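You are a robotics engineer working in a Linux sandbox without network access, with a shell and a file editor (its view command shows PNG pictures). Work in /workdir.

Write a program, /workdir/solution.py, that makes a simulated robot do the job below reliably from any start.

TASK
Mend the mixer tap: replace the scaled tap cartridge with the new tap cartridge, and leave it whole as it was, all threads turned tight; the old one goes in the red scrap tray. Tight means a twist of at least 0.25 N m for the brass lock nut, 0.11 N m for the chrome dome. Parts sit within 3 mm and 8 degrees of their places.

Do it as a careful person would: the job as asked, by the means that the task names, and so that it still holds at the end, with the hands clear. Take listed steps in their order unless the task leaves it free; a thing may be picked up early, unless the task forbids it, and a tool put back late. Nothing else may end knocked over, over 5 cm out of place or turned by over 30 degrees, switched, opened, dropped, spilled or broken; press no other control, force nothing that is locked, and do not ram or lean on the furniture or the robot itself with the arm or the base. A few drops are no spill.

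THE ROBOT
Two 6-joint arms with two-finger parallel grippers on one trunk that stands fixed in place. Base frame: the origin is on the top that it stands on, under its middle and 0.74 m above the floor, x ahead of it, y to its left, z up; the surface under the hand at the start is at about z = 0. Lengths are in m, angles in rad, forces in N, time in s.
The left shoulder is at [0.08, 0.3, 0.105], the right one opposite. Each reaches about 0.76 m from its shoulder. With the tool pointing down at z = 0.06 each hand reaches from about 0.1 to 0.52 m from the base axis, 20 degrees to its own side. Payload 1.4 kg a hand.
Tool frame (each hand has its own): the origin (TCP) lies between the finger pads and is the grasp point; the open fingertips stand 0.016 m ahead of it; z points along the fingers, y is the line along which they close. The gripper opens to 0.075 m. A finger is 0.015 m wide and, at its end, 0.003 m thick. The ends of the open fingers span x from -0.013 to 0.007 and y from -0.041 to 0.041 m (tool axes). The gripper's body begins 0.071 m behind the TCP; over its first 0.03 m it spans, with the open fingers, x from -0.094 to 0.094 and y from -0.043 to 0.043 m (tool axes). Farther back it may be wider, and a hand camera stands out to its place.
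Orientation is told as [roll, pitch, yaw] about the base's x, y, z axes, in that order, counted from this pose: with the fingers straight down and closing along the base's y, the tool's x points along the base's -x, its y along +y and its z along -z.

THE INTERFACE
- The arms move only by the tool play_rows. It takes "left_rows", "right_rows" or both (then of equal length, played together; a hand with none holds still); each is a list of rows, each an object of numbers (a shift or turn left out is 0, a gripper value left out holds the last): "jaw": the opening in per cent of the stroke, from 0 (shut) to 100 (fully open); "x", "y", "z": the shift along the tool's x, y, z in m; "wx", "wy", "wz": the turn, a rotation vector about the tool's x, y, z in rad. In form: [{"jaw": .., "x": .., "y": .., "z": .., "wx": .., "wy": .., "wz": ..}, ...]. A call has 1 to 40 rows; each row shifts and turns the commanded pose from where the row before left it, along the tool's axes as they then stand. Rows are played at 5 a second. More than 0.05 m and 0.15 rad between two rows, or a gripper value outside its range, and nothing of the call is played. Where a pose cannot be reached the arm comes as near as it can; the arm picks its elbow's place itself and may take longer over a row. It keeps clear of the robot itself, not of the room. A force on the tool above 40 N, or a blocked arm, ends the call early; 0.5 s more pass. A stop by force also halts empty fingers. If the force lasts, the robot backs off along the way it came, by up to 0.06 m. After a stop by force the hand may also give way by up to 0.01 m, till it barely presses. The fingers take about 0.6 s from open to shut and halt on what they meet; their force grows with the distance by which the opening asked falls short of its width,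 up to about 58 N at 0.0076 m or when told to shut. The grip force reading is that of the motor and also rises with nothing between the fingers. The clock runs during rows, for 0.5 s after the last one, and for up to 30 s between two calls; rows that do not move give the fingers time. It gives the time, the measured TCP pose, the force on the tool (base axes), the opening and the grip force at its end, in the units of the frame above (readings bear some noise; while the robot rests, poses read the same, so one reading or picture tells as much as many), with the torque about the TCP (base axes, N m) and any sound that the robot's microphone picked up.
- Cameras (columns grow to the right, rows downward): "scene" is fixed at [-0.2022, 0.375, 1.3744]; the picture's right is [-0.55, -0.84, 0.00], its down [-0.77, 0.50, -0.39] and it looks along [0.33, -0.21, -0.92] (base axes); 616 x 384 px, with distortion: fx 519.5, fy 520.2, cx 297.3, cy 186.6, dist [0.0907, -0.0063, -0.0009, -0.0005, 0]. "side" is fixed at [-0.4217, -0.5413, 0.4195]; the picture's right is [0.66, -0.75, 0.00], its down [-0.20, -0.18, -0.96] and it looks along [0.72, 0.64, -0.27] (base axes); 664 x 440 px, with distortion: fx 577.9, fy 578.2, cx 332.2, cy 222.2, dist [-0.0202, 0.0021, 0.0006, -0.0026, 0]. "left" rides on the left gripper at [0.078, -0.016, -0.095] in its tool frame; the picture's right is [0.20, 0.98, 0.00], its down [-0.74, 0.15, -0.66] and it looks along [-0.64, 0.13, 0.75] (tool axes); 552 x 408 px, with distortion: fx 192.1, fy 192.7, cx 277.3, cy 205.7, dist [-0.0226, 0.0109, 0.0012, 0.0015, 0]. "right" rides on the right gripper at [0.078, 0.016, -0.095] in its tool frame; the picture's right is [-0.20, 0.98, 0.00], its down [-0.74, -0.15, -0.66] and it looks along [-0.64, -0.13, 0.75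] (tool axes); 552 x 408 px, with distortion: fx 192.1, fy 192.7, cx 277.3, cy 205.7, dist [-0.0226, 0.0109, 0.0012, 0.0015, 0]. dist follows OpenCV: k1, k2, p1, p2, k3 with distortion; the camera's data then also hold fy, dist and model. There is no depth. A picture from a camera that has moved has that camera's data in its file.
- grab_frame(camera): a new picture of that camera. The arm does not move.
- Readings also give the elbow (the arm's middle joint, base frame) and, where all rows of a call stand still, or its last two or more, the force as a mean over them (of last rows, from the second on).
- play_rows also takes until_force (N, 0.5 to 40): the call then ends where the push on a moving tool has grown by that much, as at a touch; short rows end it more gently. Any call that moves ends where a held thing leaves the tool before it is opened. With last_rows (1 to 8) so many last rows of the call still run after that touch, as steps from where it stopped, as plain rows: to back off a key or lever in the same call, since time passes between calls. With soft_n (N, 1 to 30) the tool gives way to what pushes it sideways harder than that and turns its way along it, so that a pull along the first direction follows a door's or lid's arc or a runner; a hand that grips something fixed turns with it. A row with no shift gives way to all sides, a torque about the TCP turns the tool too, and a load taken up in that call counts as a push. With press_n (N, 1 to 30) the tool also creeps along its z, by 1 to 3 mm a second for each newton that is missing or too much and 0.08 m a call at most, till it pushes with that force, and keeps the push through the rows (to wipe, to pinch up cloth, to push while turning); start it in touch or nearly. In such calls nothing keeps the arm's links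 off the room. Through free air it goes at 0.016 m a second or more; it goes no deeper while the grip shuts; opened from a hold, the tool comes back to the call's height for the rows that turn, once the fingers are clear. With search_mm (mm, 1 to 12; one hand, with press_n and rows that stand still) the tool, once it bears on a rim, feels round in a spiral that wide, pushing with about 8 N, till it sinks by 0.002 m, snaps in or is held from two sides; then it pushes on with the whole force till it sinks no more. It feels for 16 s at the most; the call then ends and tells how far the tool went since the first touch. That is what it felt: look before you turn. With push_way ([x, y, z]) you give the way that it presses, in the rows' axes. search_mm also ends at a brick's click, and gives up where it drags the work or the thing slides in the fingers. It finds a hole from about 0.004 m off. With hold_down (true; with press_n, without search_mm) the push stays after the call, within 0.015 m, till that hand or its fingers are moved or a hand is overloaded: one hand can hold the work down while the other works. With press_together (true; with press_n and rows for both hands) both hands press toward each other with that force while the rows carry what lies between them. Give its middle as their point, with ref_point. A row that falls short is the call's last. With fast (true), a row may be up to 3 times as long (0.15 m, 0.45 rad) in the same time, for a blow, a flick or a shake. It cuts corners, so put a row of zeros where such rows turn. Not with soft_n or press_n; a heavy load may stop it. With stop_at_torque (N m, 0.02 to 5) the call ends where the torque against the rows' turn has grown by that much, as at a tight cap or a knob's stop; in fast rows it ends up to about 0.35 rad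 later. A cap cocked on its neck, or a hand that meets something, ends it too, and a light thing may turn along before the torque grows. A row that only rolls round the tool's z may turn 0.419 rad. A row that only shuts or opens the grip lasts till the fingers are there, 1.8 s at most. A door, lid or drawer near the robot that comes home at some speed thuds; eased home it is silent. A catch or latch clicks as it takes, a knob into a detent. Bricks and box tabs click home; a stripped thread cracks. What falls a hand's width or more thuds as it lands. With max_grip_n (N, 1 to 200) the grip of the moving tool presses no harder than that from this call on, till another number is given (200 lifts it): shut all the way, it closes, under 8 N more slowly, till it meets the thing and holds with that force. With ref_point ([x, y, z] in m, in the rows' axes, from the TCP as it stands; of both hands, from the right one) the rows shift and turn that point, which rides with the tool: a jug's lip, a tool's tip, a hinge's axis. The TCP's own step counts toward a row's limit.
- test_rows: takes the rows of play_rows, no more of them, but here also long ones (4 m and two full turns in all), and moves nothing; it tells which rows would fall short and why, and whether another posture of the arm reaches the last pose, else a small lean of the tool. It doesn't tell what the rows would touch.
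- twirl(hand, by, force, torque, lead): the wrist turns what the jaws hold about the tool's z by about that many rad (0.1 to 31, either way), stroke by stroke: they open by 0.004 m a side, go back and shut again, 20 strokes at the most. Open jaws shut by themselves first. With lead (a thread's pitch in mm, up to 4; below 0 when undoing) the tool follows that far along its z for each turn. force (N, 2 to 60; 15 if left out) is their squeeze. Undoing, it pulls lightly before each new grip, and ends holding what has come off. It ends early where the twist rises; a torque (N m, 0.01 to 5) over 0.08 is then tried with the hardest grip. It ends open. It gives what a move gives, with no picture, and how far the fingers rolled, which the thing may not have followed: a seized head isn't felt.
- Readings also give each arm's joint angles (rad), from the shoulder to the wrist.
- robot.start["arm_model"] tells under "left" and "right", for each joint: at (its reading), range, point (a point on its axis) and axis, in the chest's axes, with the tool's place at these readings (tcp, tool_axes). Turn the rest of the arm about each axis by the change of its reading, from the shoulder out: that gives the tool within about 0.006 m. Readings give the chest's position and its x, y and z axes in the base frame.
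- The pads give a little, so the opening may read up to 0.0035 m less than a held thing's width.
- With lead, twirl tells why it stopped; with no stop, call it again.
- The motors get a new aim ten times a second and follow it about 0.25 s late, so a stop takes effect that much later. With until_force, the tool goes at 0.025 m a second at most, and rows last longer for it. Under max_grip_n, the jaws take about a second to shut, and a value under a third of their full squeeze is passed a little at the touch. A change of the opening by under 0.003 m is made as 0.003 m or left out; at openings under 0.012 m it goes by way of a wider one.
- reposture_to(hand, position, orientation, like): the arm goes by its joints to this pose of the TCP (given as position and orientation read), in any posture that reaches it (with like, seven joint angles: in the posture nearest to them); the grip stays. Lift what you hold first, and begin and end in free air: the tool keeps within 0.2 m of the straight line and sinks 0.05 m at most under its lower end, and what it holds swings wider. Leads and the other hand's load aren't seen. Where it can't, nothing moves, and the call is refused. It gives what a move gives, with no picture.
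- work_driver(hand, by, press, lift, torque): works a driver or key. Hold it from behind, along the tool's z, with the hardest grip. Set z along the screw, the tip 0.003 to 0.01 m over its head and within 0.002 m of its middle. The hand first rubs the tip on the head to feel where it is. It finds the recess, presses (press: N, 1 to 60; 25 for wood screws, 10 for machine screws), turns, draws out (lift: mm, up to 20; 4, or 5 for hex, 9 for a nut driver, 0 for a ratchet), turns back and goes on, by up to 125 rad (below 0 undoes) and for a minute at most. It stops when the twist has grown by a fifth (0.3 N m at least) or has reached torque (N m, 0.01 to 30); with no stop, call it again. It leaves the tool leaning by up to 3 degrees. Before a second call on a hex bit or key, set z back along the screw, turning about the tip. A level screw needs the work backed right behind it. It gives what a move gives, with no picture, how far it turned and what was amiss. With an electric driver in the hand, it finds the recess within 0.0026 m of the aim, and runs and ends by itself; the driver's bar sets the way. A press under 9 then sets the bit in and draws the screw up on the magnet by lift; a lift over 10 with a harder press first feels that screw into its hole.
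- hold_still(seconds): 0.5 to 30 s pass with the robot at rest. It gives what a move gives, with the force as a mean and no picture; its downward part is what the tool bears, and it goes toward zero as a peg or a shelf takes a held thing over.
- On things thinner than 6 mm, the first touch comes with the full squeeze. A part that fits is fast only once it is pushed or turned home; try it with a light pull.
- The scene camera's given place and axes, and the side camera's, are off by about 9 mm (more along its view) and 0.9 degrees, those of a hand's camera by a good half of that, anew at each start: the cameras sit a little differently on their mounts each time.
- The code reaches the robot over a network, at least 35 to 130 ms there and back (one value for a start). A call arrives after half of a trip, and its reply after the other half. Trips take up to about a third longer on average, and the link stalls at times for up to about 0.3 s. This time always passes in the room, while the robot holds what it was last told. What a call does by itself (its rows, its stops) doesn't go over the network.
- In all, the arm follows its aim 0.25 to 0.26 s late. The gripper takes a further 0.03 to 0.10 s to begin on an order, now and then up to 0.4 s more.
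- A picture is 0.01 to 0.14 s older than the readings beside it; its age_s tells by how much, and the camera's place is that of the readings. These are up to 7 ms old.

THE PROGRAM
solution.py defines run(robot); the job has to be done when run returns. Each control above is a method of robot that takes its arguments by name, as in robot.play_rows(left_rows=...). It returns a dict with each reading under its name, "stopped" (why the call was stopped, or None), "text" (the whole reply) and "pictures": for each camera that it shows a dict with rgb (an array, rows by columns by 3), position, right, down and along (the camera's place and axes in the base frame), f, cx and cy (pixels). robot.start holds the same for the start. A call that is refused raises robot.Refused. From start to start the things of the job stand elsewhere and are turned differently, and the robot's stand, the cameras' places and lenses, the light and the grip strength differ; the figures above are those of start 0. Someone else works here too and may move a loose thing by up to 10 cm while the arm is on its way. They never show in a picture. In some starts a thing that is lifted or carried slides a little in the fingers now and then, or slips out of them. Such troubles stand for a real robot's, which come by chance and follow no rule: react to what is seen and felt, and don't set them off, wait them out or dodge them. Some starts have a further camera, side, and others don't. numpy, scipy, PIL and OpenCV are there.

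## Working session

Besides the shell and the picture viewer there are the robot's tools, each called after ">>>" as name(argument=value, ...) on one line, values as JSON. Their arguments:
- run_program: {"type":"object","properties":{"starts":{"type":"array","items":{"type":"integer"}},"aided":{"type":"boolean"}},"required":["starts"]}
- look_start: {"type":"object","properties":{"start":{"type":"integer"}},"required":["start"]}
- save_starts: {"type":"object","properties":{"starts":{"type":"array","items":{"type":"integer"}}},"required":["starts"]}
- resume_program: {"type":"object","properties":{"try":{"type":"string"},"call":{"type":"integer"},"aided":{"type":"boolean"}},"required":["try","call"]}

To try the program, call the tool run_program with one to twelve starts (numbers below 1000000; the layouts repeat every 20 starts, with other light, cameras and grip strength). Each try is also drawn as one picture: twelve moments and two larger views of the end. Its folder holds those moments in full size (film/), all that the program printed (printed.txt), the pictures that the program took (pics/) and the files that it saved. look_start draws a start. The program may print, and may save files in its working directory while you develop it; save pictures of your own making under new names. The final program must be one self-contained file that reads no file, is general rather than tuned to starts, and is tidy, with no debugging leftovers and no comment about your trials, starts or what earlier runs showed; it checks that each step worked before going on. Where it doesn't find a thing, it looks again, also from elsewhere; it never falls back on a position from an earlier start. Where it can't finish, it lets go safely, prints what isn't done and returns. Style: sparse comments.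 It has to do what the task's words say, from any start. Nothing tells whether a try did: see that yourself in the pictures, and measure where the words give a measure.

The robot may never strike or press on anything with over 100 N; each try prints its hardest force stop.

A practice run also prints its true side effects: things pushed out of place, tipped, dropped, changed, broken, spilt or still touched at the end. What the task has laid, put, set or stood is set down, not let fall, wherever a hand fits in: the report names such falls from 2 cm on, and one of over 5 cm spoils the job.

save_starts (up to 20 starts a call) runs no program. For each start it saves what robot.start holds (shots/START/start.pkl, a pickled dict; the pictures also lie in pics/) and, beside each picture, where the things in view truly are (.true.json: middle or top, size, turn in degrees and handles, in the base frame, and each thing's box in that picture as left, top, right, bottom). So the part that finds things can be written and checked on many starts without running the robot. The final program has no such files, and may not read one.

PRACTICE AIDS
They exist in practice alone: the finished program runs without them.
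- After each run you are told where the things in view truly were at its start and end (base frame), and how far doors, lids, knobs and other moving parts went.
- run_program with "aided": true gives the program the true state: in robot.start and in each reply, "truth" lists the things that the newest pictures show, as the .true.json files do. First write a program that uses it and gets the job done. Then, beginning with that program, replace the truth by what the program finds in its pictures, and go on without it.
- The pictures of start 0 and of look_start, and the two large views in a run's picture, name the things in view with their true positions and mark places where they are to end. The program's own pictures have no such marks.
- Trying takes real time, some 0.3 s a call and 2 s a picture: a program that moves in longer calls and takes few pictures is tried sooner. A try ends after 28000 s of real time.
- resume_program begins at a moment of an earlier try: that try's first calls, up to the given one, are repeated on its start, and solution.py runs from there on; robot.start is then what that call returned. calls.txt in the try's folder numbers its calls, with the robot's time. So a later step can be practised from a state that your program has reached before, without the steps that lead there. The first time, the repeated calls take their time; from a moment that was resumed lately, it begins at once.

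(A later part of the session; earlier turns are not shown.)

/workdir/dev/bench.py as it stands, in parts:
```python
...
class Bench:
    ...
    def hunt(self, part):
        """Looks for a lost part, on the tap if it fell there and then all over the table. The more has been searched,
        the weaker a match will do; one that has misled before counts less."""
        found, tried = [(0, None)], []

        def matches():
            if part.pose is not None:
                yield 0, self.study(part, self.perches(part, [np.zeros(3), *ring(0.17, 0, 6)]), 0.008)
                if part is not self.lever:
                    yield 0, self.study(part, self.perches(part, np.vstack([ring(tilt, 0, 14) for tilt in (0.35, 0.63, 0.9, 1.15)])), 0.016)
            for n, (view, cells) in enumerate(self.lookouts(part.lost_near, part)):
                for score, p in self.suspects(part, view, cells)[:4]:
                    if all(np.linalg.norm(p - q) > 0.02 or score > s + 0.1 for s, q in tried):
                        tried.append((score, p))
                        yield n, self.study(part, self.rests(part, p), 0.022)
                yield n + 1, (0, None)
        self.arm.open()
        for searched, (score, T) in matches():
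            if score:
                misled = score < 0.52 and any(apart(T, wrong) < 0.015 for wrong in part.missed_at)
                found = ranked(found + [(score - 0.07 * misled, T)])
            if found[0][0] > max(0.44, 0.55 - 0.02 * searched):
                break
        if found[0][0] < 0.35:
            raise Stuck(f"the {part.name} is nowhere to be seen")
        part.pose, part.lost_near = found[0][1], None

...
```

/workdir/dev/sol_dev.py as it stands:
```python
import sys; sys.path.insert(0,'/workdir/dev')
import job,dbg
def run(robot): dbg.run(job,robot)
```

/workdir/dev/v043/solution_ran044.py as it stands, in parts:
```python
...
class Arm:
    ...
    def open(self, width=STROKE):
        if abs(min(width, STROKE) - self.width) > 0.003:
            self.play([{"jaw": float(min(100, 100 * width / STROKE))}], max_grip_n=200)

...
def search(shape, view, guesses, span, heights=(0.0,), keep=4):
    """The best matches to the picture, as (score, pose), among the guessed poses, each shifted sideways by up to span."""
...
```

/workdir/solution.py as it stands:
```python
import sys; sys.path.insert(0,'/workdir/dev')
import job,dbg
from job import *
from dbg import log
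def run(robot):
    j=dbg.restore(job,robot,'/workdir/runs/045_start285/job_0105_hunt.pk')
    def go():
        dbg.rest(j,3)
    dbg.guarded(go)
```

```bash
cd /workdir/dev; sed -i 's/if found\[0\]\[0\] < 0.35:/if found[0][0] < 0.32:/' bench.py; cp sol_dev.py ../solution.py; df -h /workdir | tail -1
```

```text
/dev/vda        252G   48G   34G  60% /
```

>>> run_program(starts=[300,301,302,303,304,305,306,307,308,309,310,311], aided=true)

```text
start 300: the program ran to its end; ended at 645 s after 423 calls; force stops 0; side effects: none; picture: runs/048_start300/film.png
truly, at the start (base frame, m): new tap cartridge middle [0.077, -0.149, 0.032], turned -18.0 degrees; chrome dome middle [0.186, 0.114, 0.085], turned -101.0 degrees; tap lever middle [0.158, 0.119, 0.117], turned -101.0 degrees; red scrap tray top [0.218, -0.092, 0.004], turned 112.0 degrees; leaflet middle [0.456, 0.233, 0.133], turned -112.0 degrees; red scrap tray middle [0.218, -0.092, 0.014], turned -68.0 degrees
truly, at the end (base frame, m): new tap cartridge middle [0.184, 0.114, 0.088], turned -101.0 degrees; chrome dome middle [0.186, 0.114, 0.085], turned -83.0 degrees; tap lever middle [0.157, 0.119, 0.117], turned -100.0 degrees; scaled tap cartridge middle [0.214, -0.089, 0.036], turned -161.0 degrees; red scrap tray top [0.218, -0.092, 0.004], turned 112.0 degrees; leaflet middle [0.456, 0.233, 0.133], turned -112.0 degrees; red scrap tray middle [0.218, -0.092, 0.014], turned -68.0 degrees

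start 301: the program ran to its end; ended at 830 s after 590 calls; force stops 0; side effects: none; picture: runs/048_start301/film.png
truly, at the start (base frame, m): new tap cartridge middle [0.047, 0.111, 0.032], turned 89.0 degrees; chrome dome middle [0.099, -0.075, 0.085], turned 75.0 degrees; tap lever middle [0.126, -0.082, 0.117], turned 75.0 degrees; red scrap tray top [0.277, 0.217, 0.004], turned -124.0 degrees; red scrap tray middle [0.277, 0.217, 0.014], turned 56.0 degrees
truly, at the end (base frame, m): new tap cartridge middle [0.1, -0.075, 0.088], turned 75.0 degrees; chrome dome middle [0.099, -0.075, 0.085], turned -171.0 degrees; tap lever middle [0.127, -0.081, 0.117], turned 77.0 degrees; scaled tap cartridge middle [0.274, 0.201, 0.036], turned -30.0 degrees; red scrap tray top [0.277, 0.217, 0.004], turned -124.0 degrees; red scrap tray middle [0.277, 0.217, 0.014], turned 56.0 degrees

start 302: the program ran to its end; ended at 617 s after 444 calls; force stops 0; side effects: none; picture: runs/048_start302/film.png
truly, at the start (base frame, m): new tap cartridge middle [0.11, 0.105, 0.032], turned 4.0 degrees; chrome dome middle [0.12, -0.147, 0.085], turned 75.0 degrees; tap lever middle [0.147, -0.155, 0.117], turned 75.0 degrees; red scrap tray top [0.209, 0.061, 0.004], turned -108.0 degrees; red scrap tray middle [0.209, 0.061, 0.014], turned 72.0 degrees
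truly, at the end (base frame, m): new tap cartridge middle [0.121, -0.148, 0.088], turned 76.0 degrees; chrome dome middle [0.12, -0.147, 0.085], turned -159.0 degrees; tap lever middle [0.147, -0.155, 0.117], turned 75.0 degrees; scaled tap cartridge middle [0.208, 0.063, 0.036], turned 121.0 degrees; red scrap tray top [0.209, 0.061, 0.004], turned -108.0 degrees; red scrap tray middle [0.209, 0.061, 0.014], turned 72.0 degrees; leaflet middle [-0.173, -0.36, 0.133], turned 82.0 degrees

start 303: the program ran to its end; ended at 676 s after 475 calls; force stops 0; side effects: none; picture: runs/048_start303/film.png
truly, at the start (base frame, m): new tap cartridge middle [0.074, 0.13, 0.032], turned 8.0 degrees; chrome dome middle [0.138, -0.005, 0.085], turned 59.0 degrees; tap lever middle [0.162, -0.02, 0.117], turned 59.0 degrees; red scrap tray top [0.287, 0.112, 0.004], turned -135.0 degrees; red scrap tray middle [0.287, 0.112, 0.014], turned 45.0 degrees
truly, at the end (base frame, m): new tap cartridge middle [0.139, -0.006, 0.088], turned 59.0 degrees; chrome dome middle [0.138, -0.005, 0.085], turned 48.0 degrees; tap lever middle [0.163, -0.019, 0.117], turned 60.0 degrees; scaled tap cartridge middle [0.287, 0.112, 0.036], turned 89.0 degrees; red scrap tray top [0.287, 0.112, 0.004], turned -135.0 degrees; red scrap tray middle [0.287, 0.112, 0.014], turned 45.0 degrees

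start 304: the program ran to its end; ended at 631 s after 449 calls; force stops 0; side effects: none; picture: runs/048_start304/film.png
truly, at the start (base frame, m): new tap cartridge middle [0.193, 0.011, 0.032], turned -155.0 degrees; chrome dome middle [0.228, -0.162, 0.085], turned 91.0 degrees; tap lever middle [0.256, -0.161, 0.117], turned 91.0 degrees; red scrap tray top [0.246, 0.133, 0.004], turned -109.0 degrees; red scrap tray middle [0.246, 0.133, 0.014], turned 71.0 degrees
truly, at the end (base frame, m): new tap cartridge middle [0.229, -0.162, 0.088], turned 90.0 degrees; chrome dome middle [0.228, -0.162, 0.085], turned -156.0 degrees; tap lever middle [0.256, -0.162, 0.117], turned 90.0 degrees; scaled tap cartridge middle [0.24, 0.139, 0.036], turned -179.0 degrees; red scrap tray top [0.246, 0.133, 0.004], turned -109.0 degrees; red scrap tray middle [0.246, 0.133, 0.014], turned 71.0 degrees; leaflet middle [-0.142, -0.379, 0.133], turned 90.0 degrees

start 305: the program ran to its end; ended at 668 s after 437 calls; force stops 0; side effects: none; picture: runs/048_start305/film.png
truly, at the start (base frame, m): new tap cartridge middle [0.074, -0.058, 0.032], turned 132.0 degrees; chrome dome middle [0.172, -0.195, 0.085], turned 89.0 degrees; tap lever middle [0.201, -0.196, 0.117], turned 89.0 degrees; red scrap tray top [0.212, 0.009, 0.004], turned 113.0 degrees; red scrap tray middle [0.212, 0.009, 0.014], turned -67.0 degrees
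truly, at the end (base frame, m): new tap cartridge middle [0.173, -0.195, 0.088], turned 89.0 degrees; chrome dome middle [0.172, -0.195, 0.085], turned -42.0 degrees; tap lever middle [0.201, -0.195, 0.117], turned 90.0 degrees; scaled tap cartridge middle [0.213, 0.011, 0.036], turned 104.0 degrees; red scrap tray top [0.212, 0.009, 0.004], turned 113.0 degrees; red scrap tray middle [0.212, 0.009, 0.014], turned -67.0 degrees

start 306: the program ran to its end; ended at 683 s after 446 calls; force stops 0; side effects: none; picture: runs/048_start306/film.png
truly, at the start (base frame, m): new tap cartridge middle [0.153, -0.041, 0.032], turned -4.0 degrees; chrome dome middle [0.159, -0.207, 0.085], turned 85.0 degrees; tap lever middle [0.187, -0.21, 0.117], turned 85.0 degrees; red scrap tray top [0.267, 0.009, 0.004], turned -99.0 degrees; red scrap tray middle [0.267, 0.009, 0.014], turned 81.0 degrees
truly, at the end (base frame, m): new tap cartridge middle [0.16, -0.208, 0.088], turned 85.0 degrees; chrome dome middle [0.159, -0.207, 0.085], turned -142.0 degrees; tap lever middle [0.187, -0.21, 0.117], turned 84.0 degrees; scaled tap cartridge middle [0.27, 0.007, 0.036], turned 84.0 degrees; red scrap tray top [0.267, 0.009, 0.004], turned -99.0 degrees; red scrap tray middle [0.267, 0.009, 0.014], turned 81.0 degrees; leaflet middle [-0.138, -0.276, 0.133], turned 84.0 degrees

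start 307: the program ran to its end; ended at 732 s after 557 calls; force stops 0; side effects: none; picture: runs/048_start307/film.png
truly, at the start (base frame, m): new tap cartridge middle [0.08, 0.147, 0.032], turned -145.0 degrees; chrome dome middle [0.113, -0.061, 0.085], turned 84.0 degrees; tap lever middle [0.142, -0.063, 0.117], turned 84.0 degrees; red scrap tray top [0.192, 0.129, 0.004], turned -119.0 degrees; red scrap tray middle [0.192, 0.129, 0.014], turned 61.0 degrees
truly, at the end (base frame, m): new tap cartridge middle [0.115, -0.06, 0.088], turned 84.0 degrees; chrome dome middle [0.113, -0.061, 0.085], turned 131.0 degrees; tap lever middle [0.142, -0.064, 0.118], turned 83.0 degrees; scaled tap cartridge middle [0.197, 0.131, 0.036], turned 55.0 degrees; red scrap tray top [0.192, 0.129, 0.004], turned -119.0 degrees; red scrap tray middle [0.192, 0.129, 0.014], turned 61.0 degrees

start 308: the program ran to its end; ended at 687 s after 449 calls; force stops 0; side effects: none; picture: runs/048_start308/film.png
truly, at the start (base frame, m): new tap cartridge middle [0.145, -0.155, 0.032], turned 96.0 degrees; chrome dome middle [0.267, -0.173, 0.085], turned 95.0 degrees; tap lever middle [0.296, -0.171, 0.117], turned 95.0 degrees; red scrap tray top [0.152, 0.123, 0.004], turned -117.0 degrees; red scrap tray middle [0.152, 0.123, 0.014], turned 63.0 degrees
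truly, at the end (base frame, m): new tap cartridge middle [0.269, -0.173, 0.088], turned 95.0 degrees; chrome dome middle [0.267, -0.173, 0.085], turned -35.0 degrees; tap lever middle [0.296, -0.17, 0.117], turned 96.0 degrees; scaled tap cartridge middle [0.156, 0.121, 0.036], turned 79.0 degrees; red scrap tray top [0.152, 0.123, 0.004], turned -117.0 degrees; red scrap tray middle [0.152, 0.123, 0.014], turned 63.0 degrees; leaflet middle [-0.137, -0.354, 0.133], turned 95.0 degrees

start 309: the program ran to its end; ended at 771 s after 516 calls; force stops 0; side effects: none; picture: runs/048_start309/film.png
truly, at the start (base frame, m): new tap cartridge middle [0.148, -0.023, 0.032], turned 97.0 degrees; chrome dome middle [0.135, 0.114, 0.085], turned -79.0 degrees; tap lever middle [0.107, 0.108, 0.117], turned -79.0 degrees; red scrap tray top [0.12, -0.137, 0.004], turned 84.0 degrees; leaflet middle [0.401, 0.302, 0.133], turned -93.0 degrees; red scrap tray middle [0.12, -0.137, 0.014], turned -96.0 degrees
truly, at the end (base frame, m): new tap cartridge middle [0.134, 0.113, 0.088], turned -79.0 degrees; chrome dome middle [0.135, 0.114, 0.085], turned -13.0 degrees; tap lever middle [0.108, 0.108, 0.117], turned -78.0 degrees; scaled tap cartridge middle [0.119, -0.137, 0.036], turned -63.0 degrees; red scrap tray top [0.12, -0.137, 0.004], turned 84.0 degrees; leaflet middle [0.401, 0.302, 0.133], turned -93.0 degrees; red scrap tray middle [0.12, -0.137, 0.014], turned -96.0 degrees

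start 310: the program ran to its end; ended at 712 s after 479 calls; force stops 0; side effects: none; picture: runs/048_start310/film.png
truly, at the start (base frame, m): new tap cartridge middle [0.174, -0.019, 0.032], turned -60.0 degrees; chrome dome middle [0.142, 0.106, 0.085], turned -98.0 degrees; tap lever middle [0.114, 0.11, 0.117], turned -98.0 degrees; red scrap tray top [0.143, -0.149, 0.004], turned -114.0 degrees; leaflet middle [0.395, 0.204, 0.133], turned -90.0 degrees; red scrap tray middle [0.143, -0.149, 0.014], turned 66.0 degrees
truly, at the end (base frame, m): new tap cartridge middle [0.141, 0.106, 0.088], turned -97.0 degrees; chrome dome middle [0.142, 0.106, 0.085], turned -27.0 degrees; tap lever middle [0.114, 0.11, 0.117], turned -99.0 degrees; scaled tap cartridge middle [0.143, -0.148, 0.036], turned 172.0 degrees; red scrap tray top [0.143, -0.149, 0.004], turned -114.0 degrees; leaflet middle [0.395, 0.204, 0.133], turned -90.0 degrees; red scrap tray middle [0.143, -0.149, 0.014], turned 66.0 degrees

start 311: the program ran to its end; ended at 600 s after 437 calls; force stops 0; side effects: none; picture: runs/048_start311/film.png
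truly, at the start (base frame, m): new tap cartridge middle [0.084, -0.019, 0.032], turned 75.0 degrees; chrome dome middle [0.187, -0.195, 0.085], turned 91.0 degrees; tap lever middle [0.215, -0.194, 0.117], turned 91.0 degrees; red scrap tray top [0.258, 0.0, 0.004], turned -88.0 degrees; red scrap tray middle [0.258, 0.0, 0.014], turned 92.0 degrees
truly, at the end (base frame, m): new tap cartridge middle [0.188, -0.195, 0.088], turned 91.0 degrees; chrome dome middle [0.187, -0.195, 0.085], turned 159.0 degrees; tap lever middle [0.215, -0.194, 0.117], turned 91.0 degrees; scaled tap cartridge middle [0.26, 0.003, 0.036], turned 105.0 degrees; red scrap tray top [0.258, 0.0, 0.004], turned -88.0 degrees; red scrap tray middle [0.258, 0.0, 0.014], turned 92.0 degrees; leaflet middle [-0.132, -0.44, 0.133], turned 98.0 degrees
```

```bash
cd /workdir; dev/so 048
```

```text
--- 048_start300 421 == END t642.4 cpu14
--- 048_start301 588 == END t827.8 cpu18
--- 048_start302 442 == END t615.3 cpu16
--- 048_start303 473 == END t674.1 cpu15
--- 048_start304 447 == END t629.0 cpu14
--- 048_start305 435 == END t666.1 cpu16
--- 048_start306 444 == END t680.6 cpu23
199 -> pick lock nut False
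211 -> hunt lock nut true[-35.1 -229.9 0] tilt0 yaw-82
--- 048_start307 555 == END t729.5 cpu20
--- 048_start308 447 == END t684.2 cpu15
--- 048_start309 514 == END t769.0 cpu43
450 stop row 5: the held thing left the tool
451 !!SETBACK the lever slipped
464 -> hunt lever true[-97.3 130.4 0] tilt0 yaw64
--- 048_start310 477 == END t710.0 cpu24
230 -> pick lock nut False
242 -> hunt lock nut true[-69.3 126.6 0] tilt0 yaw-78
--- 048_start311 435 == END t598.1 cpu15
```

```bash
cd /workdir; cat > dev/tq.py <<'EOF'
import sys,glob,re,numpy as np
for b in sys.argv[1:]:
  for d in sorted(glob.glob(f'/workdir/runs/{b}_*')):
    L=open(d+'/log.txt').read().split('\n');out=[];cur=None;M={}
    for l in L:
        if '== screw_on' in l: cur=l.split()[3];M[cur]=[]
        if '== press_in' in l: cur=None
        if cur and 'screw_on/wind' in l: M[cur].append(float(re.search(r'Mz (\S+)',l)[1]))
    s=''
    for k,m in M.items(): s+=f" {k} run{np.median(m):.2f} {' '.join('%.2f'%x for x in m[-6:-1])} |"
    F=[max([float(re.search(r'F \[\S+ \S+ (\S+)\]',l)[1]) for l in seg.split('\n') if 'attempt/press_in' in l] or [0]) for seg in '\n'.join(L).split('== press_in')[1:]]
    print(d[-3:],s,'snap',sum('snap' in l for l in L),'crack' if any('crack' in l for l in L) else '',F,[re.sub(r'.*true\[\S+ \S+ (\d+)\].*',r'\1',l) for l in L if '-> seated' in l])
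EOF
python dev/tq.py 043 048
```

```text
241  lock run0.07 0.08 0.12 0.07 0.13 0.66 | dome run0.05 0.22 0.24 0.21 0.27 0.43 | snap 1  [26.6, 21.8] ['56', '72', '68', '103']
242  lock run0.07 0.08 0.06 0.31 0.34 0.55 | dome run0.06 0.22 0.18 0.22 0.24 0.53 | snap 1  [32.4, 34.3] ['56', '72', '68', '103']
244  lock run0.06 0.12 0.07 0.36 0.52 0.61 | dome run0.05 0.04 0.14 0.22 0.29 0.43 | snap 1  [29.0, 22.5] ['56', '72', '68', '103']
246  lock run0.07 0.17 0.25 0.35 0.42 0.58 | dome run0.06 0.18 0.25 0.23 0.24 0.47 | snap 1  [27.2, 26.3] ['56', '72', '68', '104']
247  lock run0.07 0.07 0.29 0.42 0.52 0.64 | dome run0.05 0.17 0.21 0.19 0.20 0.47 | snap 1  [0, 25.3, 20.4] ['56', '72', '68', '103']
248  lock run0.07 0.12 0.33 0.47 0.48 0.63 | dome run0.05 0.18 0.24 0.16 0.20 0.56 | snap 1  [30.5, 23.8] ['56', '72', '68', '103']
251  lock run0.06 0.13 0.09 0.34 0.47 0.58 | dome run0.05 0.26 0.25 0.22 0.16 0.57 | snap 1  [33.6, 18.7] ['56', '72', '68', '103']
253  lock run0.07 0.03 0.30 0.38 0.52 0.60 | dome run0.05 0.08 0.11 0.22 0.21 0.53 | snap 1  [32.5, 23.8] ['56', '72', '68', '103']
254  lock run0.08 0.17 0.34 0.47 0.49 0.60 | dome run0.06 0.23 0.23 0.25 0.18 0.50 | snap 1  [33.3, 24.4] ['56', '72', '68', '103']
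255  lock run0.07 0.20 0.14 0.37 0.39 0.54 | dome run0.06 0.03 0.03 0.15 0.21 0.39 | snap 1  [27.0, 19.3] ['56', '72', '68', '103']
256  lock run0.07 0.17 0.40 0.46 0.49 0.61 | dome run0.06 0.21 0.17 0.22 0.22 0.42 | snap 1  [31.3, 23.9] ['56', '72', '68', '103']
263  lock run0.07 0.24 0.31 0.39 0.50 0.54 | dome run0.06 0.21 0.21 0.22 0.24 0.40 | snap 1  [25.6, 23.2] ['56', '72', '68', '103']
300  lock run0.08 0.11 0.28 0.38 0.47 0.55 | dome run0.05 0.05 0.11 0.25 0.29 0.42 | snap 1  [32.7, 20.6] ['56', '72', '68', '103']
301  lock run0.07 0.20 0.28 0.44 0.49 0.58 | dome run0.05 0.21 0.21 0.22 0.22 0.50 | snap 1  [35.1, 20.5] ['56', '72', '68', '103']
302  lock run0.07 0.06 0.09 0.07 0.36 0.59 | dome run0.06 0.14 0.23 0.22 0.21 0.41 | snap 1  [25.8, 23.3] ['56', '72', '68', '103']
303  lock run0.07 0.07 0.28 0.41 0.47 0.57 | dome run0.06 0.12 0.20 0.22 0.15 0.40 | snap 1  [22.1, 21.1] ['56', '72', '68', '103']
304  lock run0.07 0.09 0.07 0.44 0.51 0.63 | dome run0.04 0.23 0.25 0.23 0.20 0.47 | snap 1  [27.6, 23.0] ['56', '72', '68', '103']
305  lock run0.08 0.14 0.35 0.53 0.52 0.65 | dome run0.06 0.23 0.20 0.26 0.23 0.51 | snap 1  [34.0, 18.7] ['56', '72', '68', '103']
306  lock run0.06 0.12 0.11 0.51 0.40 0.54 | dome run0.06 0.08 0.03 0.10 0.21 0.50 | snap 1  [34.7, 19.3] ['56', '72', '68', '103']
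307  lock run0.07 0.10 0.29 0.45 0.48 0.61 | dome run0.05 0.24 0.20 0.19 0.22 0.38 | snap 1  [25.4, 21.5] ['56', '72', '68', '104']
308  lock run0.08 0.18 0.14 0.40 0.43 0.59 | dome run0.05 0.07 0.19 0.23 0.19 0.45 | snap 1  [26.3, 20.5] ['56', '72', '68', '103']
309  lock run0.07 0.11 0.11 0.36 0.54 0.58 | dome run0.05 0.03 0.05 0.06 0.15 0.50 | snap 1  [32.3, 0, 30.9] ['56', '72', '68', '103']
310  lock run0.08 0.10 0.07 0.34 0.44 0.59 | dome run0.04 0.02 0.03 0.02 0.12 0.62 | snap 1  [30.3, 24.3] ['56', '72', '68', '103']
311  lock run0.06 0.07 0.07 0.10 0.51 0.70 | dome run0.05 0.03 0.03 0.15 0.21 0.53 | snap 1  [26.7, 17.4] ['56', '72', '68', '103']
```

```bash
cd /workdir; ls dev; cat solution.py; cat dev/build.py; wc -l dev/*.py
```

```text
__pycache__
arm.py
bench.py
board.py
build.py
cal.pkl
cal.py
cam.py
dbg.py
ed.py
f
fing.pkl
fing.py
fp.py
hands.py
idx.py
job.py
kin.py
lg
m.py
mv.py
off.py
old
ov
parts.py
pp.py
probe.pkl
prof.py
pv.py
res
room.py
s2.py
sc.py
scene.py
show.py
so
sol_dev.py
sol_stress.py
survey.py
t.py
tc.py
th.py
tp.py
tq.py
tr.py
tr2.py
ts.py
v035
v043
vis.py
why.py
z.py
import sys; sys.path.insert(0,'/workdir/dev')
import job,dbg
def run(robot): dbg.run(job,robot)
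import re,sys
mods=['vis','kin','arm','scene','parts','room','bench','hands','job']
head='"""Replaces the cartridge of a mixer tap with one arm, guided by the scene camera and the hand\'s camera."""\n'
imports=set();body=[]
for m in mods:
    lines=open(f'/workdir/dev/{m}.py').read().split('\n');keep=[]
    for l in lines:
        if re.match(r'(from|import) \w',l):
            if l.split()[1] not in mods: imports.add(l)
        elif '#DEV' not in l: keep.append(l)
    body.append('\n'.join(keep).strip('\n'))
std=[l for l in imports if l.split()[1] in ('re','functools','itertools','time','typing','contextlib')]
order=lambda ls:sorted(ls,key=lambda l:(l.startswith('from'),l))
text=head+'\n'.join(order(std))+'\n\n'+'\n'.join(order(imports-set(std)))+'\n\n'+'\n\n\n'.join(body)+'\n'
open(sys.argv[1] if len(sys.argv)>1 else '/workdir/solution.py','w').write(text);print(len(text.split('\n')),'lines')
   199 dev/arm.py
   402 dev/bench.py
    44 dev/board.py
    15 dev/build.py
    47 dev/cal.py
    36 dev/cam.py
   109 dev/dbg.py
     4 dev/ed.py
    63 dev/fing.py
    35 dev/fp.py
   206 dev/hands.py
     6 dev/idx.py
   306 dev/job.py
    46 dev/kin.py
    13 dev/m.py
    35 dev/mv.py
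    10 dev/off.py
   160 dev/parts.py
     8 dev/pp.py
    39 dev/prof.py
    13 dev/pv.py
   160 dev/room.py
    15 dev/s2.py
    35 dev/sc.py
   139 dev/scene.py
    17 dev/show.py
     3 dev/sol_dev.py
     4 dev/sol_stress.py
    18 dev/survey.py
     5 dev/t.py
    18 dev/tc.py
    29 dev/th.py
    24 dev/tp.py
    12 dev/tq.py
    15 dev/tr.py
     8 dev/tr2.py
    28 dev/ts.py
   277 dev/vis.py
    11 dev/why.py
     5 dev/z.py
  2619 total
```

```bash
cd /workdir; python dev/build.py; python -m pyflakes solution.py 2>&1 | head; sed -n 1,520p solution.py
```

```text
1887 lines
python3.13: No module named pyflakes
"""Replaces the cartridge of a mixer tap with one arm, guided by the scene camera and the hand's camera."""
import re
from contextlib import suppress
from functools import lru_cache
from itertools import islice, takewhile
from typing import NamedTuple

import cv2
import numpy as np
from scipy.linalg import block_diag
from scipy.spatial import ConvexHull
from scipy.spatial.transform import Rotation

X, Y, Z = np.eye(3)
DOWN = np.diag([-1.0, 1.0, -1.0])


def turn(v):
    return cv2.Rodrigues(np.asarray(v, float).reshape(3))[0]


def turn_of(R):
    return Rotation.from_matrix(R).as_rotvec()


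def pose(R=np.eye(3), p=(0, 0, 0)):
    T = np.eye(4)
    T[:3, :3], T[:3, 3] = R, p
    return T


def twist(x):
    return pose(turn(x[3:6]), x[:3])


def inv(T):
    return pose(T[:3, :3].T, -T[:3, :3].T @ T[:3, 3])


def put(T, P):
    return np.asarray(P, float) @ T[:3, :3].T + T[:3, 3]


def wrap(a):
    return (a + np.pi) % (2 * np.pi) - np.pi


def unit(v):
    v = np.asarray(v, float)
    return v / np.maximum(np.linalg.norm(v, axis=-1, keepdims=True), 1e-12)


def ranked(pairs):
    return sorted(pairs, key=lambda pair: -pair[0])


def solve(residual, x, root, centre, soft=1.0, rounds=5):
    """Robust Gauss-Newton. The prior has its mean at centre and the covariance root @ root.T."""
    root = np.diag(root) if np.ndim(root) == 1 else root
    u = np.linalg.solve(root, x - centre)
    for _ in range(rounds):
        x = centre + root @ u
        r = residual(x)
        J = np.stack([(residual(x + d * 1e-3) - r) * 1e3 for d in root.T], 1)
        w = 1 / (1 + (r / soft) ** 2)
        H = J.T @ (J * w[:, None]) + np.eye(len(u))
        u = u - np.linalg.solve(H, J.T @ (w * r) + u)
    return centre + root @ u, root @ np.linalg.solve(H, root.T)


class View:
    def __init__(self, picture):
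        self.rgb = np.asarray(picture["rgb"], np.float32)
        self.smooth = cv2.GaussianBlur(self.rgb, (0, 0), 0.7)
        u, _, vt = np.linalg.svd(np.array([picture["right"], picture["down"], picture["along"]], float).T)
        self.pose = pose(u @ vt, picture["position"])
        self.f = np.array([picture["f"], picture.get("fy", picture["f"])], float)
        self.c = np.array([picture["cx"], picture["cy"]], float)
        self.k = np.array(picture.get("dist", np.zeros(5)), float)
        self.size = np.array(self.rgb.shape[1::-1])
        self.hidden = self.blank = np.zeros(self.rgb.shape[:2], np.float32)

    def pixels(self, P, camera=None):
        camera = self.pose if camera is None else camera
        q = (np.asarray(P, float) - camera[:3, 3]) @ camera[:3, :3]
        depth = np.maximum(q[..., 2], 1e-3)
        x, y, k = q[..., 0] / depth, q[..., 1] / depth, self.k
        r2 = np.minimum(x * x + y * y, 4.0)
        g = 1 + r2 * (k[0] + r2 * (k[1] + r2 * k[4]))
        return np.stack([x * g + 2 * k[2] * x * y + k[3] * (r2 + 2 * x * x),
                         y * g + 2 * k[3] * x * y + k[2] * (r2 + 2 * y * y)], -1) * self.f + self.c

    def on_level(self, uv, z):
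        uv = np.asarray(uv, float)
        K = np.array([[self.f[0], 0, self.c[0]], [0, self.f[1], self.c[1]], [0, 0, 1]])
        n = cv2.undistortPoints(uv.reshape(-1, 1, 2), K, self.k).reshape(uv.shape)
        d = np.concatenate([n, np.ones_like(n[..., :1])], -1) @ self.pose[:3, :3].T
        return self.pose[:3, 3] + d * ((z - self.pose[2, 3]) / np.minimum(d[..., 2:], -1e-3))

    def inside(self, uv, margin=2):
        return np.all((uv > margin) & (uv < self.size - 1 - margin), -1)

    def sample(self, uv, image=None):
        image = self.smooth if image is None else image
        flat = np.clip(uv, -5, 3000).astype(np.float32).reshape(-1, 2)
        grid = np.resize(flat, (-(-len(flat) // 512), 512, 2))
        out = cv2.remap(image, grid, None, cv2.INTER_LINEAR, borderMode=cv2.BORDER_REPLICATE)
        return out.reshape(-1, *image.shape[2:])[:len(flat)].reshape(*uv.shape[:-1], *image.shape[2:])

    def edges(self, uv, normal, tint, reach, least=2.0):
        """Offset along each normal to the strongest colour step of the given tint (zero: any)."""
        t = np.arange(-reach - 1, reach + 1.01, 0.5)
        along = normal[:, ::-1] * [1, -1]
        strip = sum(self.sample((uv + along * s)[:, None] + normal[:, None] * t[:, None]) for s in (-0.8, 0, 0.8)) / 3
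        step = strip[:, 2:] - strip[:, :-2]
        score = np.where(np.any(tint, 1)[:, None], np.einsum("ntc,nc->nt", step, tint), np.linalg.norm(step, axis=2))
        t = t[1:-1]
        peak = (score[:, 1:-1] >= score[:, :-2]) & (score[:, 1:-1] > score[:, 2:])
        best = np.argmax(peak * score[:, 1:-1] * (1 - 0.4 * (t[1:-1] / reach) ** 2), 1) + 1
        i = np.arange(len(uv))
        a, b, c = score[i, best - 1], score[i, best], score[i, best + 1]
        offset = t[best] + 0.25 * (a - c) / np.minimum(a - 2 * b + c, -1e-6)
        return offset, peak[i, best - 1] & (b > least) & self.inside(uv)


class Outline:
    """Edge samples of a model: points, tangents, outward directions and the colour step going out."""

    def __init__(self):
        self.P = self.T = self.N = self.tint = np.zeros((0, 3))

    def add(self, P, T, N, tint):
        parts = np.broadcast_arrays(P, T, N, unit(tint))
        self.P, self.T, self.N, self.tint = (np.vstack(p) for p in zip((self.P, self.T, self.N, self.tint), parts))
        return self

    def line(self, a, b, out, tint, count):
        a, b = np.array(a, float), np.array(b, float)
        return self.add(a + (b - a) * ((np.arange(count) + 0.5) / count)[:, None], unit(b - a), out, tint)

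    def only(self, keep):
        self.P, self.T, self.N, self.tint = (a[keep] for a in (self.P, self.T, self.N, self.tint))
        return self

    def seen(self, view, camera):
        uv = view.pixels(self.P, camera)
        n = unit(view.pixels(self.P + self.T * 1e-4, camera) - uv)[:, ::-1] * [1, -1]
        return uv, n * np.sign(np.sum(n * (view.pixels(self.P + self.N * 1e-4, camera) - uv), 1))[:, None]


def ring(radius, z, count=24):
    a = np.arange(count) * 2 * np.pi / count
    return np.stack([radius * np.cos(a), radius * np.sin(a), np.full(count, z)], 1)


def drum(radius, z0, z1):
    return np.vstack([ring(radius, z0, 16), ring(radius, z1, 16)])


def block(xs, ys, zs):
    return np.array([[x, y, z] for x in xs for y in ys for z in zs])


def grid(span, step):
    return np.arange(-np.round(span / step), np.round(span / step) + 1) * step


def shade(view, solids, camera, grow=2):
    """Mask of the pixels that convex solids cover."""
    mask = np.zeros(view.rgb.shape[:2], np.uint8)
    for P in solids:
        P = P[(P - camera[:3, 3]) @ camera[:3, 2] > 0.005]
        if len(P) > 2:
            cv2.fillConvexPoly(mask, cv2.convexHull(np.round(view.pixels(P, camera)).astype(np.int32)), 1)
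    return cv2.dilate(mask, np.ones((2 * grow + 1,) * 2, np.uint8)).astype(np.float32)


def finger_outline(width):
    lines = [((0.0059, 0.0040, 0.011), (0.0060, 0.00736, -0.008), 1, 10),
             ((0.0063, 0.00954, -0.016), (0.0061, 0.02389, -0.050), 1, 20),
             ((-0.0097, 0.00005, 0.011), (-0.0510, 0.00269, -0.035), -1, 24)]
    outline = Outline()
    for s in (-1, 1):
        for a, b, out, count in lines:
            outline.line((a + Y * width / 2) * [1, s, 1], (b + Y * width / 2) * [1, s, 1], Y * s * out, (1, 1, 1), count)
    return outline


def hand_solids(width):
    finger = np.array([[0.006, 0, 0.016], [0.006, 0.004, 0.016], [-0.006, 0, 0.016], [0.006, 0.026, -0.055],
                       [0.008, 0.026, -0.07], [0.008, 0, -0.07], [-0.075, 0.003, -0.06], [-0.07, 0.026, -0.07]])
    return [(finger + Y * width / 2) * [1, s, 1] for s in (-1, 1)] + [block((-0.09, 0.008), (-0.065, 0.065), (-0.13, -0.066))]


def fit_mount(view, nominal, width):
    """The hand camera's true place in the tool frame, from the fingers' outline, and the share of it that agrees."""
    outline = finger_outline(width)
    shifts, n = block(grid(0.015, 0.0015), grid(0.015, 0.0015), grid(0.028, 0.002)), outline.seen(view, nominal)[1]
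    uv, light = view.pixels(outline.P - (shifts @ nominal[:3, :3].T)[:, None], nominal), np.log(view.smooth.sum(2) + 20)
    contrast = np.clip(view.sample(uv + 3 * n, light) - view.sample(uv - 3 * n, light), -0.3, 0.3).mean(1)

    def refined(x):
        for reach in (6, 4, 3, 2):
            uv, n = outline.seen(view, nominal @ twist(x))
            offset, ok = view.edges(uv, n, outline.tint, reach)
            P, target, n = outline.P[ok], (uv + n * offset[:, None])[ok], n[ok]

            def residual(x):
                return np.sum((view.pixels(P, nominal @ twist(x)) - target) * n, 1) / 0.4
            x = solve(residual, x, np.array([0.0035, 0.0035, 0.007, 0.005, 0.005, 0.005]), np.zeros(6), soft=reach / 2)[0]
        return np.sum(np.exp(-residual(x) ** 2)) / len(ok), nominal @ twist(x)
    return ranked(refined(np.r_[shift, 0, 0, 0]) for shift in shifts[np.argsort(-contrast)[:6]])[0]


def yellowness(rgb):
    warm = (np.minimum(rgb[..., 0], 1.25 * rgb[..., 1]) + rgb[..., 1]) / 2
    return (warm - rgb[..., 2]) / (warm + rgb[..., 2] + 12)


def board_outline():
    """Eight edges of 30 samples each: the wooden board's, then the white plate's."""
    outline = Outline()
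    for hx, hy, z, tint in ((0.07, 0.08, 0.0072, (-1, -0.45, 0.3)), (0.055, 0.055, 0.0122, (0.1, -0.3, -1))):
        for s in (-1, 1):
            outline.line((s * hx, 0.004 - hy, z), (s * hx, hy - 0.004, z), X * s, tint, 30)
            outline.line((0.004 - hx, s * hy, z), (hx - 0.004, s * hy, z), Y * s, tint, 30)
    return outline


def board_patches():
    """Points on the wood, on the plate and round the board, with the weight of yellowness at each."""
    def frame(hx, hy, z):
        t = np.linspace(-1, 1, 12)
        return np.array([[u * hx, s * hy, z] for u in t for s in (-1, 1)] + [[s * hx, u * hy, z] for u in t for s in (-1, 1)])
    P = [frame(0.0625, 0.062, 0.008), frame(0.0625, 0.073, 0.008), frame(0.047, 0.047, 0.011), frame(0.079, 0.089, 0.004)]
    return np.vstack(P), np.repeat([1.0, 1.0, -1.0, -1.0], 48)


SPOUT = np.vstack([block([0], (-0.016, 0.016), (0.027, 0.046)), block([0.119], (-0.016, 0.016), (0.04, 0.066))])


def tap_solids():
    return [drum(0.029, 0.01, 0.102), SPOUT, drum(0.022, 0.1, 0.13), block((0, 0.08), (-0.012, 0.012), (0.115, 0.13))]


def board_shift(view, camera, hand, solids, span):
    """Coarse search by colour: the camera pose, in the tap's frame, that lays the board on its picture."""
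    P, weight = board_patches()
    image = np.where(hand > 0, np.nan, yellowness(view.smooth)).astype(np.float32)
    free = view.sample(view.pixels(P, camera), shade(view, solids, camera)) < 0.5
    steps = np.arange(-span, span + 1e-6, 0.004)
    shifts = block(steps, steps, [0])
    best = (-np.inf, np.eye(4))
    for yaw in (-0.08, 0, 0.08):
        for dz in (-0.012, 0, 0.012):
            uv = view.pixels(put(pose(turn(Z * yaw), Z * dz), P[free]) + shifts[:, None], camera)
            f = np.where(view.inside(uv), view.sample(uv, image), np.nan)
            seen, f = np.isfinite(f), np.nan_to_num(f)
            mean = f.sum(1, keepdims=True) / np.maximum(seen.sum(1, keepdims=True), 1)
            score = np.sum((f - mean) * seen * weight[free], 1)
            if score.max() > best[0]:
                best = (score.max(), pose(turn(Z * yaw), Z * dz + shifts[score.argmax()]))
    return inv(best[1]) @ camera


def fit_board(view, camera_of, first, centre, cov, hidden, solids, reaches):
    """Fits a state x, with camera_of(x) in the tap's frame, to the board's edges. Gives x, its covariance,
    how many edge samples agree and how many should be in sight."""
    outline, n_state = board_outline(), len(centre)
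    facing = np.sum((camera_of(first)[:3, 3] - outline.P) * outline.N, 1)[::30] > 0
    root = block_diag(np.linalg.cholesky(cov), np.diag(np.where(facing, 0.3, 0.12)))
    lean = np.repeat([0.15, -0.15], 4) + 0.2 * facing * (np.arange(8) < 4)
    x = np.r_[first, lean]
    for reach in reaches:
        camera = camera_of(x[:n_state])
        uv, n = outline.seen(view, camera)
        offset, ok = view.edges(uv, n, outline.tint, reach, 4)
        free = view.inside(uv) & (view.sample(uv, np.maximum(hidden, shade(view, solids, camera))) < 0.5)
        ok &= free
        P, target, n, edge = outline.P[ok], (uv + n * offset[:, None])[ok], n[ok], np.flatnonzero(ok) // 30

        def residual(x):
            return (np.sum((view.pixels(P, camera_of(x[:n_state])) - target) * n, 1) + x[n_state:][edge]) / 0.3
        x, posterior = solve(residual, x, root, np.r_[centre, lean], soft=reach * 0.7, rounds=3)
    return x[:n_state], posterior[:n_state, :n_state], int(np.sum(np.abs(residual(x)) < 2)), int(free.sum())


class Chain:
    """Closed-form kinematics of one arm, with its measures taken from the robot's model."""

    def __init__(self, model, chest):
        point, axis = np.array(model["point"]) + chest, unit(model["axis"])
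        axes, tcp = np.array(model["tool_axes"]).T, np.array(model["tcp"]) + chest
        self.foot = np.array([*point[0, :2], point[1, 2]])
        hinge = point[5] + axis[5] * ((point[6] - point[5]) @ axis[5])
        self.lengths = [np.linalg.norm(b - a) for a, b in zip((self.foot, point[1], point[3], point[4]),
                                                              (point[1], point[3], point[4], hinge))]
        self.offset = axes.T @ (tcp - hinge)
        used = [0, 1, 3, 4, 5, 6]
        now = self.angles(pose(axes, tcp))
        sign = np.sign([axis[0, 2], 1, 1, 1, 1, 1])
        span = (np.array(model["range"]) - np.array(model["at"])[:, None])[used] * sign[:, None] + now[:, None]
        self.low, self.high = span.min(1), span.max(1)
        self.low[2] = 0.15

    def angles(self, T):
        """Joint angles for a tool pose; the elbow's is NaN where the arm is too short."""
        shoulder, upper, fore, link = self.lengths
        hinge = T[:3, 3] - T[:3, :3] @ self.offset - self.foot
        swing = np.arctan2(hinge[1], hinge[0])
        R = turn(-Z * swing) @ T[:3, :3]
        pitch, side = np.arctan2(R[0, 2], R[2, 2]) % (2 * np.pi), np.arcsin(np.clip(R[1, 2], -1, 1))
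        r, z = np.hypot(*hinge[:2]) - shoulder - link * np.sin(pitch), hinge[2] - link * np.cos(pitch)
        c = (r * r + z * z - upper ** 2 - fore ** 2) / (2 * upper * fore)
        elbow = np.arccos(c) if abs(c) <= 1 else np.nan
        lift = np.arctan2(r, z) - np.arctan2(fore * np.sin(elbow), upper + fore * np.cos(elbow))
        return np.array([swing, lift, elbow, pitch - lift - elbow, side, np.arctan2(R[1, 0], R[1, 1])])

    def joints(self, q):
        """Shoulder, elbow, wrist and the wrist's second hinge."""
        slopes = np.r_[np.pi / 2, np.cumsum(q[1:4])]
        links = np.stack([np.sin(slopes), np.zeros(4), np.cos(slopes)], 1) * np.array(self.lengths)[:, None]
        return self.foot + np.cumsum(links, 0) @ turn(Z * q[0]).T

    def tool(self, q):
        R = turn(Z * q[0]) @ turn(Y * np.sum(q[1:4])) @ turn(-X * q[4]) @ turn(Z * q[5])
        return pose(R, self.joints(q)[3] + R @ self.offset)

    def margins(self, q):
        return np.nan_to_num(np.minimum(q - self.low, self.high - q), nan=-1)


STROKE = 0.075
JOINT_MARGIN = 0.025
FRICTION = np.radians([0.2, 0.45, 0.5, 0.4, 0.5, 0.27])
PLAY = np.radians([0.25, 0.3, 0.4, 0.4, 0.25, 0.25])


def upright(p, yaw):
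    return pose(turn(Z * yaw) @ DOWN, p)


def yaw_of(T):
    return np.arctan2(-T[0, 1], T[1, 1])


def raised(T, dz):
    return pose(T[:3, :3], T[:3, 3] + Z * dz)


def apart(A, B):
    """The distance between two poses, with height counting less."""
    return np.linalg.norm((A - B)[:3, 3] * [1, 1, 0.4])


def path(start, goals, step, angle=0.135):
    poses = []
    for a, b in zip((start, *goals), goals):
        shift, w = (b - a)[:3, 3], turn_of(b[:3, :3] @ a[:3, :3].T)
        n = int(max(1, np.ceil(np.linalg.norm(shift) / step), np.ceil(np.linalg.norm(w) / angle)))
        poses += [pose(turn(w * t) @ a[:3, :3], a[:3, 3] + shift * t) for t in np.arange(1, n + 1) / n]
    return poses


def rows_through(start, poses):
    steps = [inv(a) @ b for a, b in zip((start, *poses), poses)]
    return [dict(zip(("x", "y", "z", "wx", "wy", "wz"), map(float, np.r_[T[:3, 3], turn_of(T[:3, :3])]))) for T in steps]


def read_pose(reply, side):
    return pose(Rotation.from_euler("xyz", reply[side + "_orientation"]).as_matrix() @ DOWN, reply[side + "_position"])


class Arm:
    """One arm, addressed in the tap's frame. Every look at the board refines what its readings are off by:
    the state holds joint offsets, joint play, the tap's place in the base frame and a turn of the camera."""

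    def __init__(self, robot, reply, side, chain, tap):
        self.robot, self.side, self.chain, self.snapped = robot, side, chain, False
        self.take(reply)
        self.command = self.read.copy()
        self.state = np.r_[np.zeros(12), tap[:2, 3], np.arctan2(tap[1, 0], tap[0, 0]), np.zeros(3)]
        self.cov = np.diag(np.r_[np.radians([0.5, 0.7, 1, 2, 2, 3]), PLAY, 0.015, 0.015, 0.04, [0.004] * 3] ** 2)
        self.looked_at = self.angles
        view = View(robot.start["pictures"][side])
        self.nominal = inv(read_pose(robot.start, side)) @ view.pose
        self.mount_fit, self.mount = fit_mount(view, self.nominal, self.width)
        self.aim, self.slack = self.tool(), np.zeros(6)
        self.lag = np.stack([np.zeros(6), FRICTION], 1)
        self.lag_cov = np.tile(np.diag([0.005, 0.002]) ** 2, (6, 1, 1))

    def take(self, reply):
        self.reply, self.read = reply, read_pose(reply, self.side)
        self.angles = self.chain.angles(self.read)
        self.width = reply[self.side + "_grip_width"]
        self.force, self.moment = (np.array(reply[f"{self.side}_{name}"]) for name in ("force", "moment"))
        self.snapped |= "snap" in reply["text"]

    def base(self, state=None):
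        x = self.state if state is None else state
        return inv(pose(turn(Z * x[14]), (x[12], x[13], 0)))

    def tool(self, state=None):
        x = self.state if state is None else state
        return self.base(x) @ self.chain.tool(self.angles + x[:6] + x[6:12])

    def camera(self, state=None):
        x = self.state if state is None else state
        return self.tool(x) @ pose(turn(x[15:18])) @ self.mount

    def angles_for(self, goal):
        return self.chain.angles(inv(self.base()) @ goal) - self.state[:6] - self.state[6:12]

    def tool_at(self, q):
        return self.base() @ self.chain.tool(q + self.state[:6] + self.state[6:12])

    def margins(self, T):
        return self.chain.margins(self.angles_for(T) + self.lag[:, 0])

    def foot(self):
        return put(self.base(), self.chain.foot)

    def lean_axis(self, T):
        return unit((T[:3, 3] - self.foot())[[1, 0, 2]] * [1, -1, 0])

    def eased(self, T, most=0.7):
        """The pose, with the fingers leaning outward or inward as far as the arm's stretch needs, if that helps."""
        for lean in sorted(np.arange(-0.2, most, 0.02).round(2), key=abs):
            leaning = pose(turn(self.lean_axis(T) * lean) @ T[:3, :3], T[:3, 3])
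            if self.margins(leaning)[1:4].min() > JOINT_MARGIN:
                return leaning
        return T

    def look(self, solids, load=(), span=0.0):
        """A hand picture that carries the camera's true pose, and a mask of what the hand hides."""
        view = View(self.robot.grab_frame(camera=self.side)["pictures"][self.side])
        if span:
            self.mount_fit, self.mount = ranked([(self.mount_fit, self.mount), fit_mount(view, self.nominal, self.width)])[0]
        view.hidden = shade(view, hand_solids(self.width), self.mount)
        hidden = np.maximum(view.hidden, shade(view, load, self.mount, 4))
        kept = np.ones(18)
        kept[6:12] = 0.8 * np.exp(-np.linalg.norm(self.angles - self.looked_at))
        centre, cov = self.state * kept, self.cov * np.outer(kept, kept)
        cov[6:12, 6:12] += np.diag(PLAY ** 2 * (1 - kept[6:12] ** 2))
        first, reaches = centre, (6, 3, 2)
        if span:
            coarse = inv(board_shift(view, self.camera(centre), hidden, solids, span))

            def misfit(x):
                T = coarse @ self.camera(x) @ pose(p=Z * 0.2)
                return np.r_[(T[:3, 3] - Z * 0.2) / 0.002, turn_of(T[:3, :3]) / 0.04]
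            first, reaches = solve(misfit, centre, np.linalg.cholesky(cov), centre, soft=30)[0], (9, 5, 3, 2)
        state, posterior, agree, expected = fit_board(view, self.camera, first, centre, cov, hidden, solids, reaches)
        view.board = agree if agree >= max(30, 0.55 * expected) and unit(self.camera()[:3, 3])[2] > 0.22 else 0
        self.state, self.cov = (state, posterior) if view.board else (centre, cov)
        self.looked_at, view.pose = self.angles, self.camera()
        return view

    def allowed(self, poses):
        """How many of the poses (40 at most) the robot agrees to pass through, one after the other."""
        commands = [self.chain.tool(self.angles_for(T) + self.lag[:, 0]) for T in poses]
        text = self.robot.test_rows(**{self.side + "_rows": rows_through(self.command, commands)})["text"]
        short = re.search(r"\(row (\d+)", text)
        return int(short[1]) - 1 if short else len(poses)

    def play(self, rows, **options):
        """Plays the rows; False where they ended early or fell short."""
        for i in range(0, len(rows), 40):
            self.take(self.robot.play_rows(**{self.side + "_rows": rows[i:i + 40]}, **options))
            if self.reply["stopped"] or "out of reach" in self.reply["text"]:
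                self.regain()
                return False
        return True

    def regain(self):
        """After a call that ended early the commanded pose is unknown: name one outright."""
        T = self.chain.tool(self.angles + self.lag[:, 0])
        angles = Rotation.from_matrix(T[:3, :3] @ DOWN).as_euler("xyz")
        try:
            self.take(self.robot.reposture_to(hand=self.side, position=T[:3, 3].tolist(), orientation=angles.tolist(),
                                              like=list(self.reply[self.side + "_joint angles"])))
        except self.robot.Refused:
            T = self.read
        self.command, self.aim, self.slack = T, self.tool(), np.zeros(6)

    def move(self, *goals, step=0.015, touching=False):
        """Straight moves through the goals. Each joint is led by what its friction and sag take from it."""
        start = self.aim if touching else self.tool()
        joints = np.array([self.angles_for(T) for T in (start, *path(start, goals, step))])
        if np.isnan(joints).any():
            return False
        commands = []
        for last, q in zip(joints, joints[1:]):
            self.slack = np.clip(self.slack + (q - last) / 0.0015, -1, 1)
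            q = q + self.lag[:, 0] + self.lag[:, 1] * self.slack
            commands.append(self.chain.tool(np.clip(q, self.chain.low + 0.005, self.chain.high - 0.005)))
        rows = rows_through(self.command, path(self.command, commands, 0.045, 0.148))
        self.command, self.aim, before = commands[-1], goals[-1], self.angles
        done = self.play(rows)
        if done and not touching:
            self.learn(np.linalg.norm(self.angles - before))
        return done

    def learn(self, travel):
        h = np.stack([np.ones(6), self.slack], 1)
        P = self.lag_cov + np.diag([0.0012 ** 2 + (0.004 * travel) ** 2, 0.0003 ** 2])
        Ph = np.einsum("jab,jb->ja", P, h)
        gain = Ph / (np.sum(h * Ph, 1) + 0.0015 ** 2)[:, None]
        surprise = self.chain.angles(self.command) - self.angles - np.sum(h * self.lag, 1)
        self.lag = np.clip(self.lag + gain * np.clip(surprise, -0.02, 0.02)[:, None], [-0.04, 0.001], [0.04, 0.02])
        self.lag_cov = P - gain[:, :, None] * Ph[:, None]

    def settle(self, goal, within=0.0005, tries=5):
        """Comes to rest at the goal. Where something is in the way, that isn't taken for the joints' lag."""
        lag = self.lag
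        for _ in range(tries):
            off = inv(goal) @ self.tool()
            if apart(goal, self.tool()) < within and np.linalg.norm(turn_of(off[:3, :3])) < 20 * within or not self.move(goal):
                return
        if apart(goal, self.tool()) > within + 0.0012 or np.abs(self.lag - lag).max() > 0.012:
```

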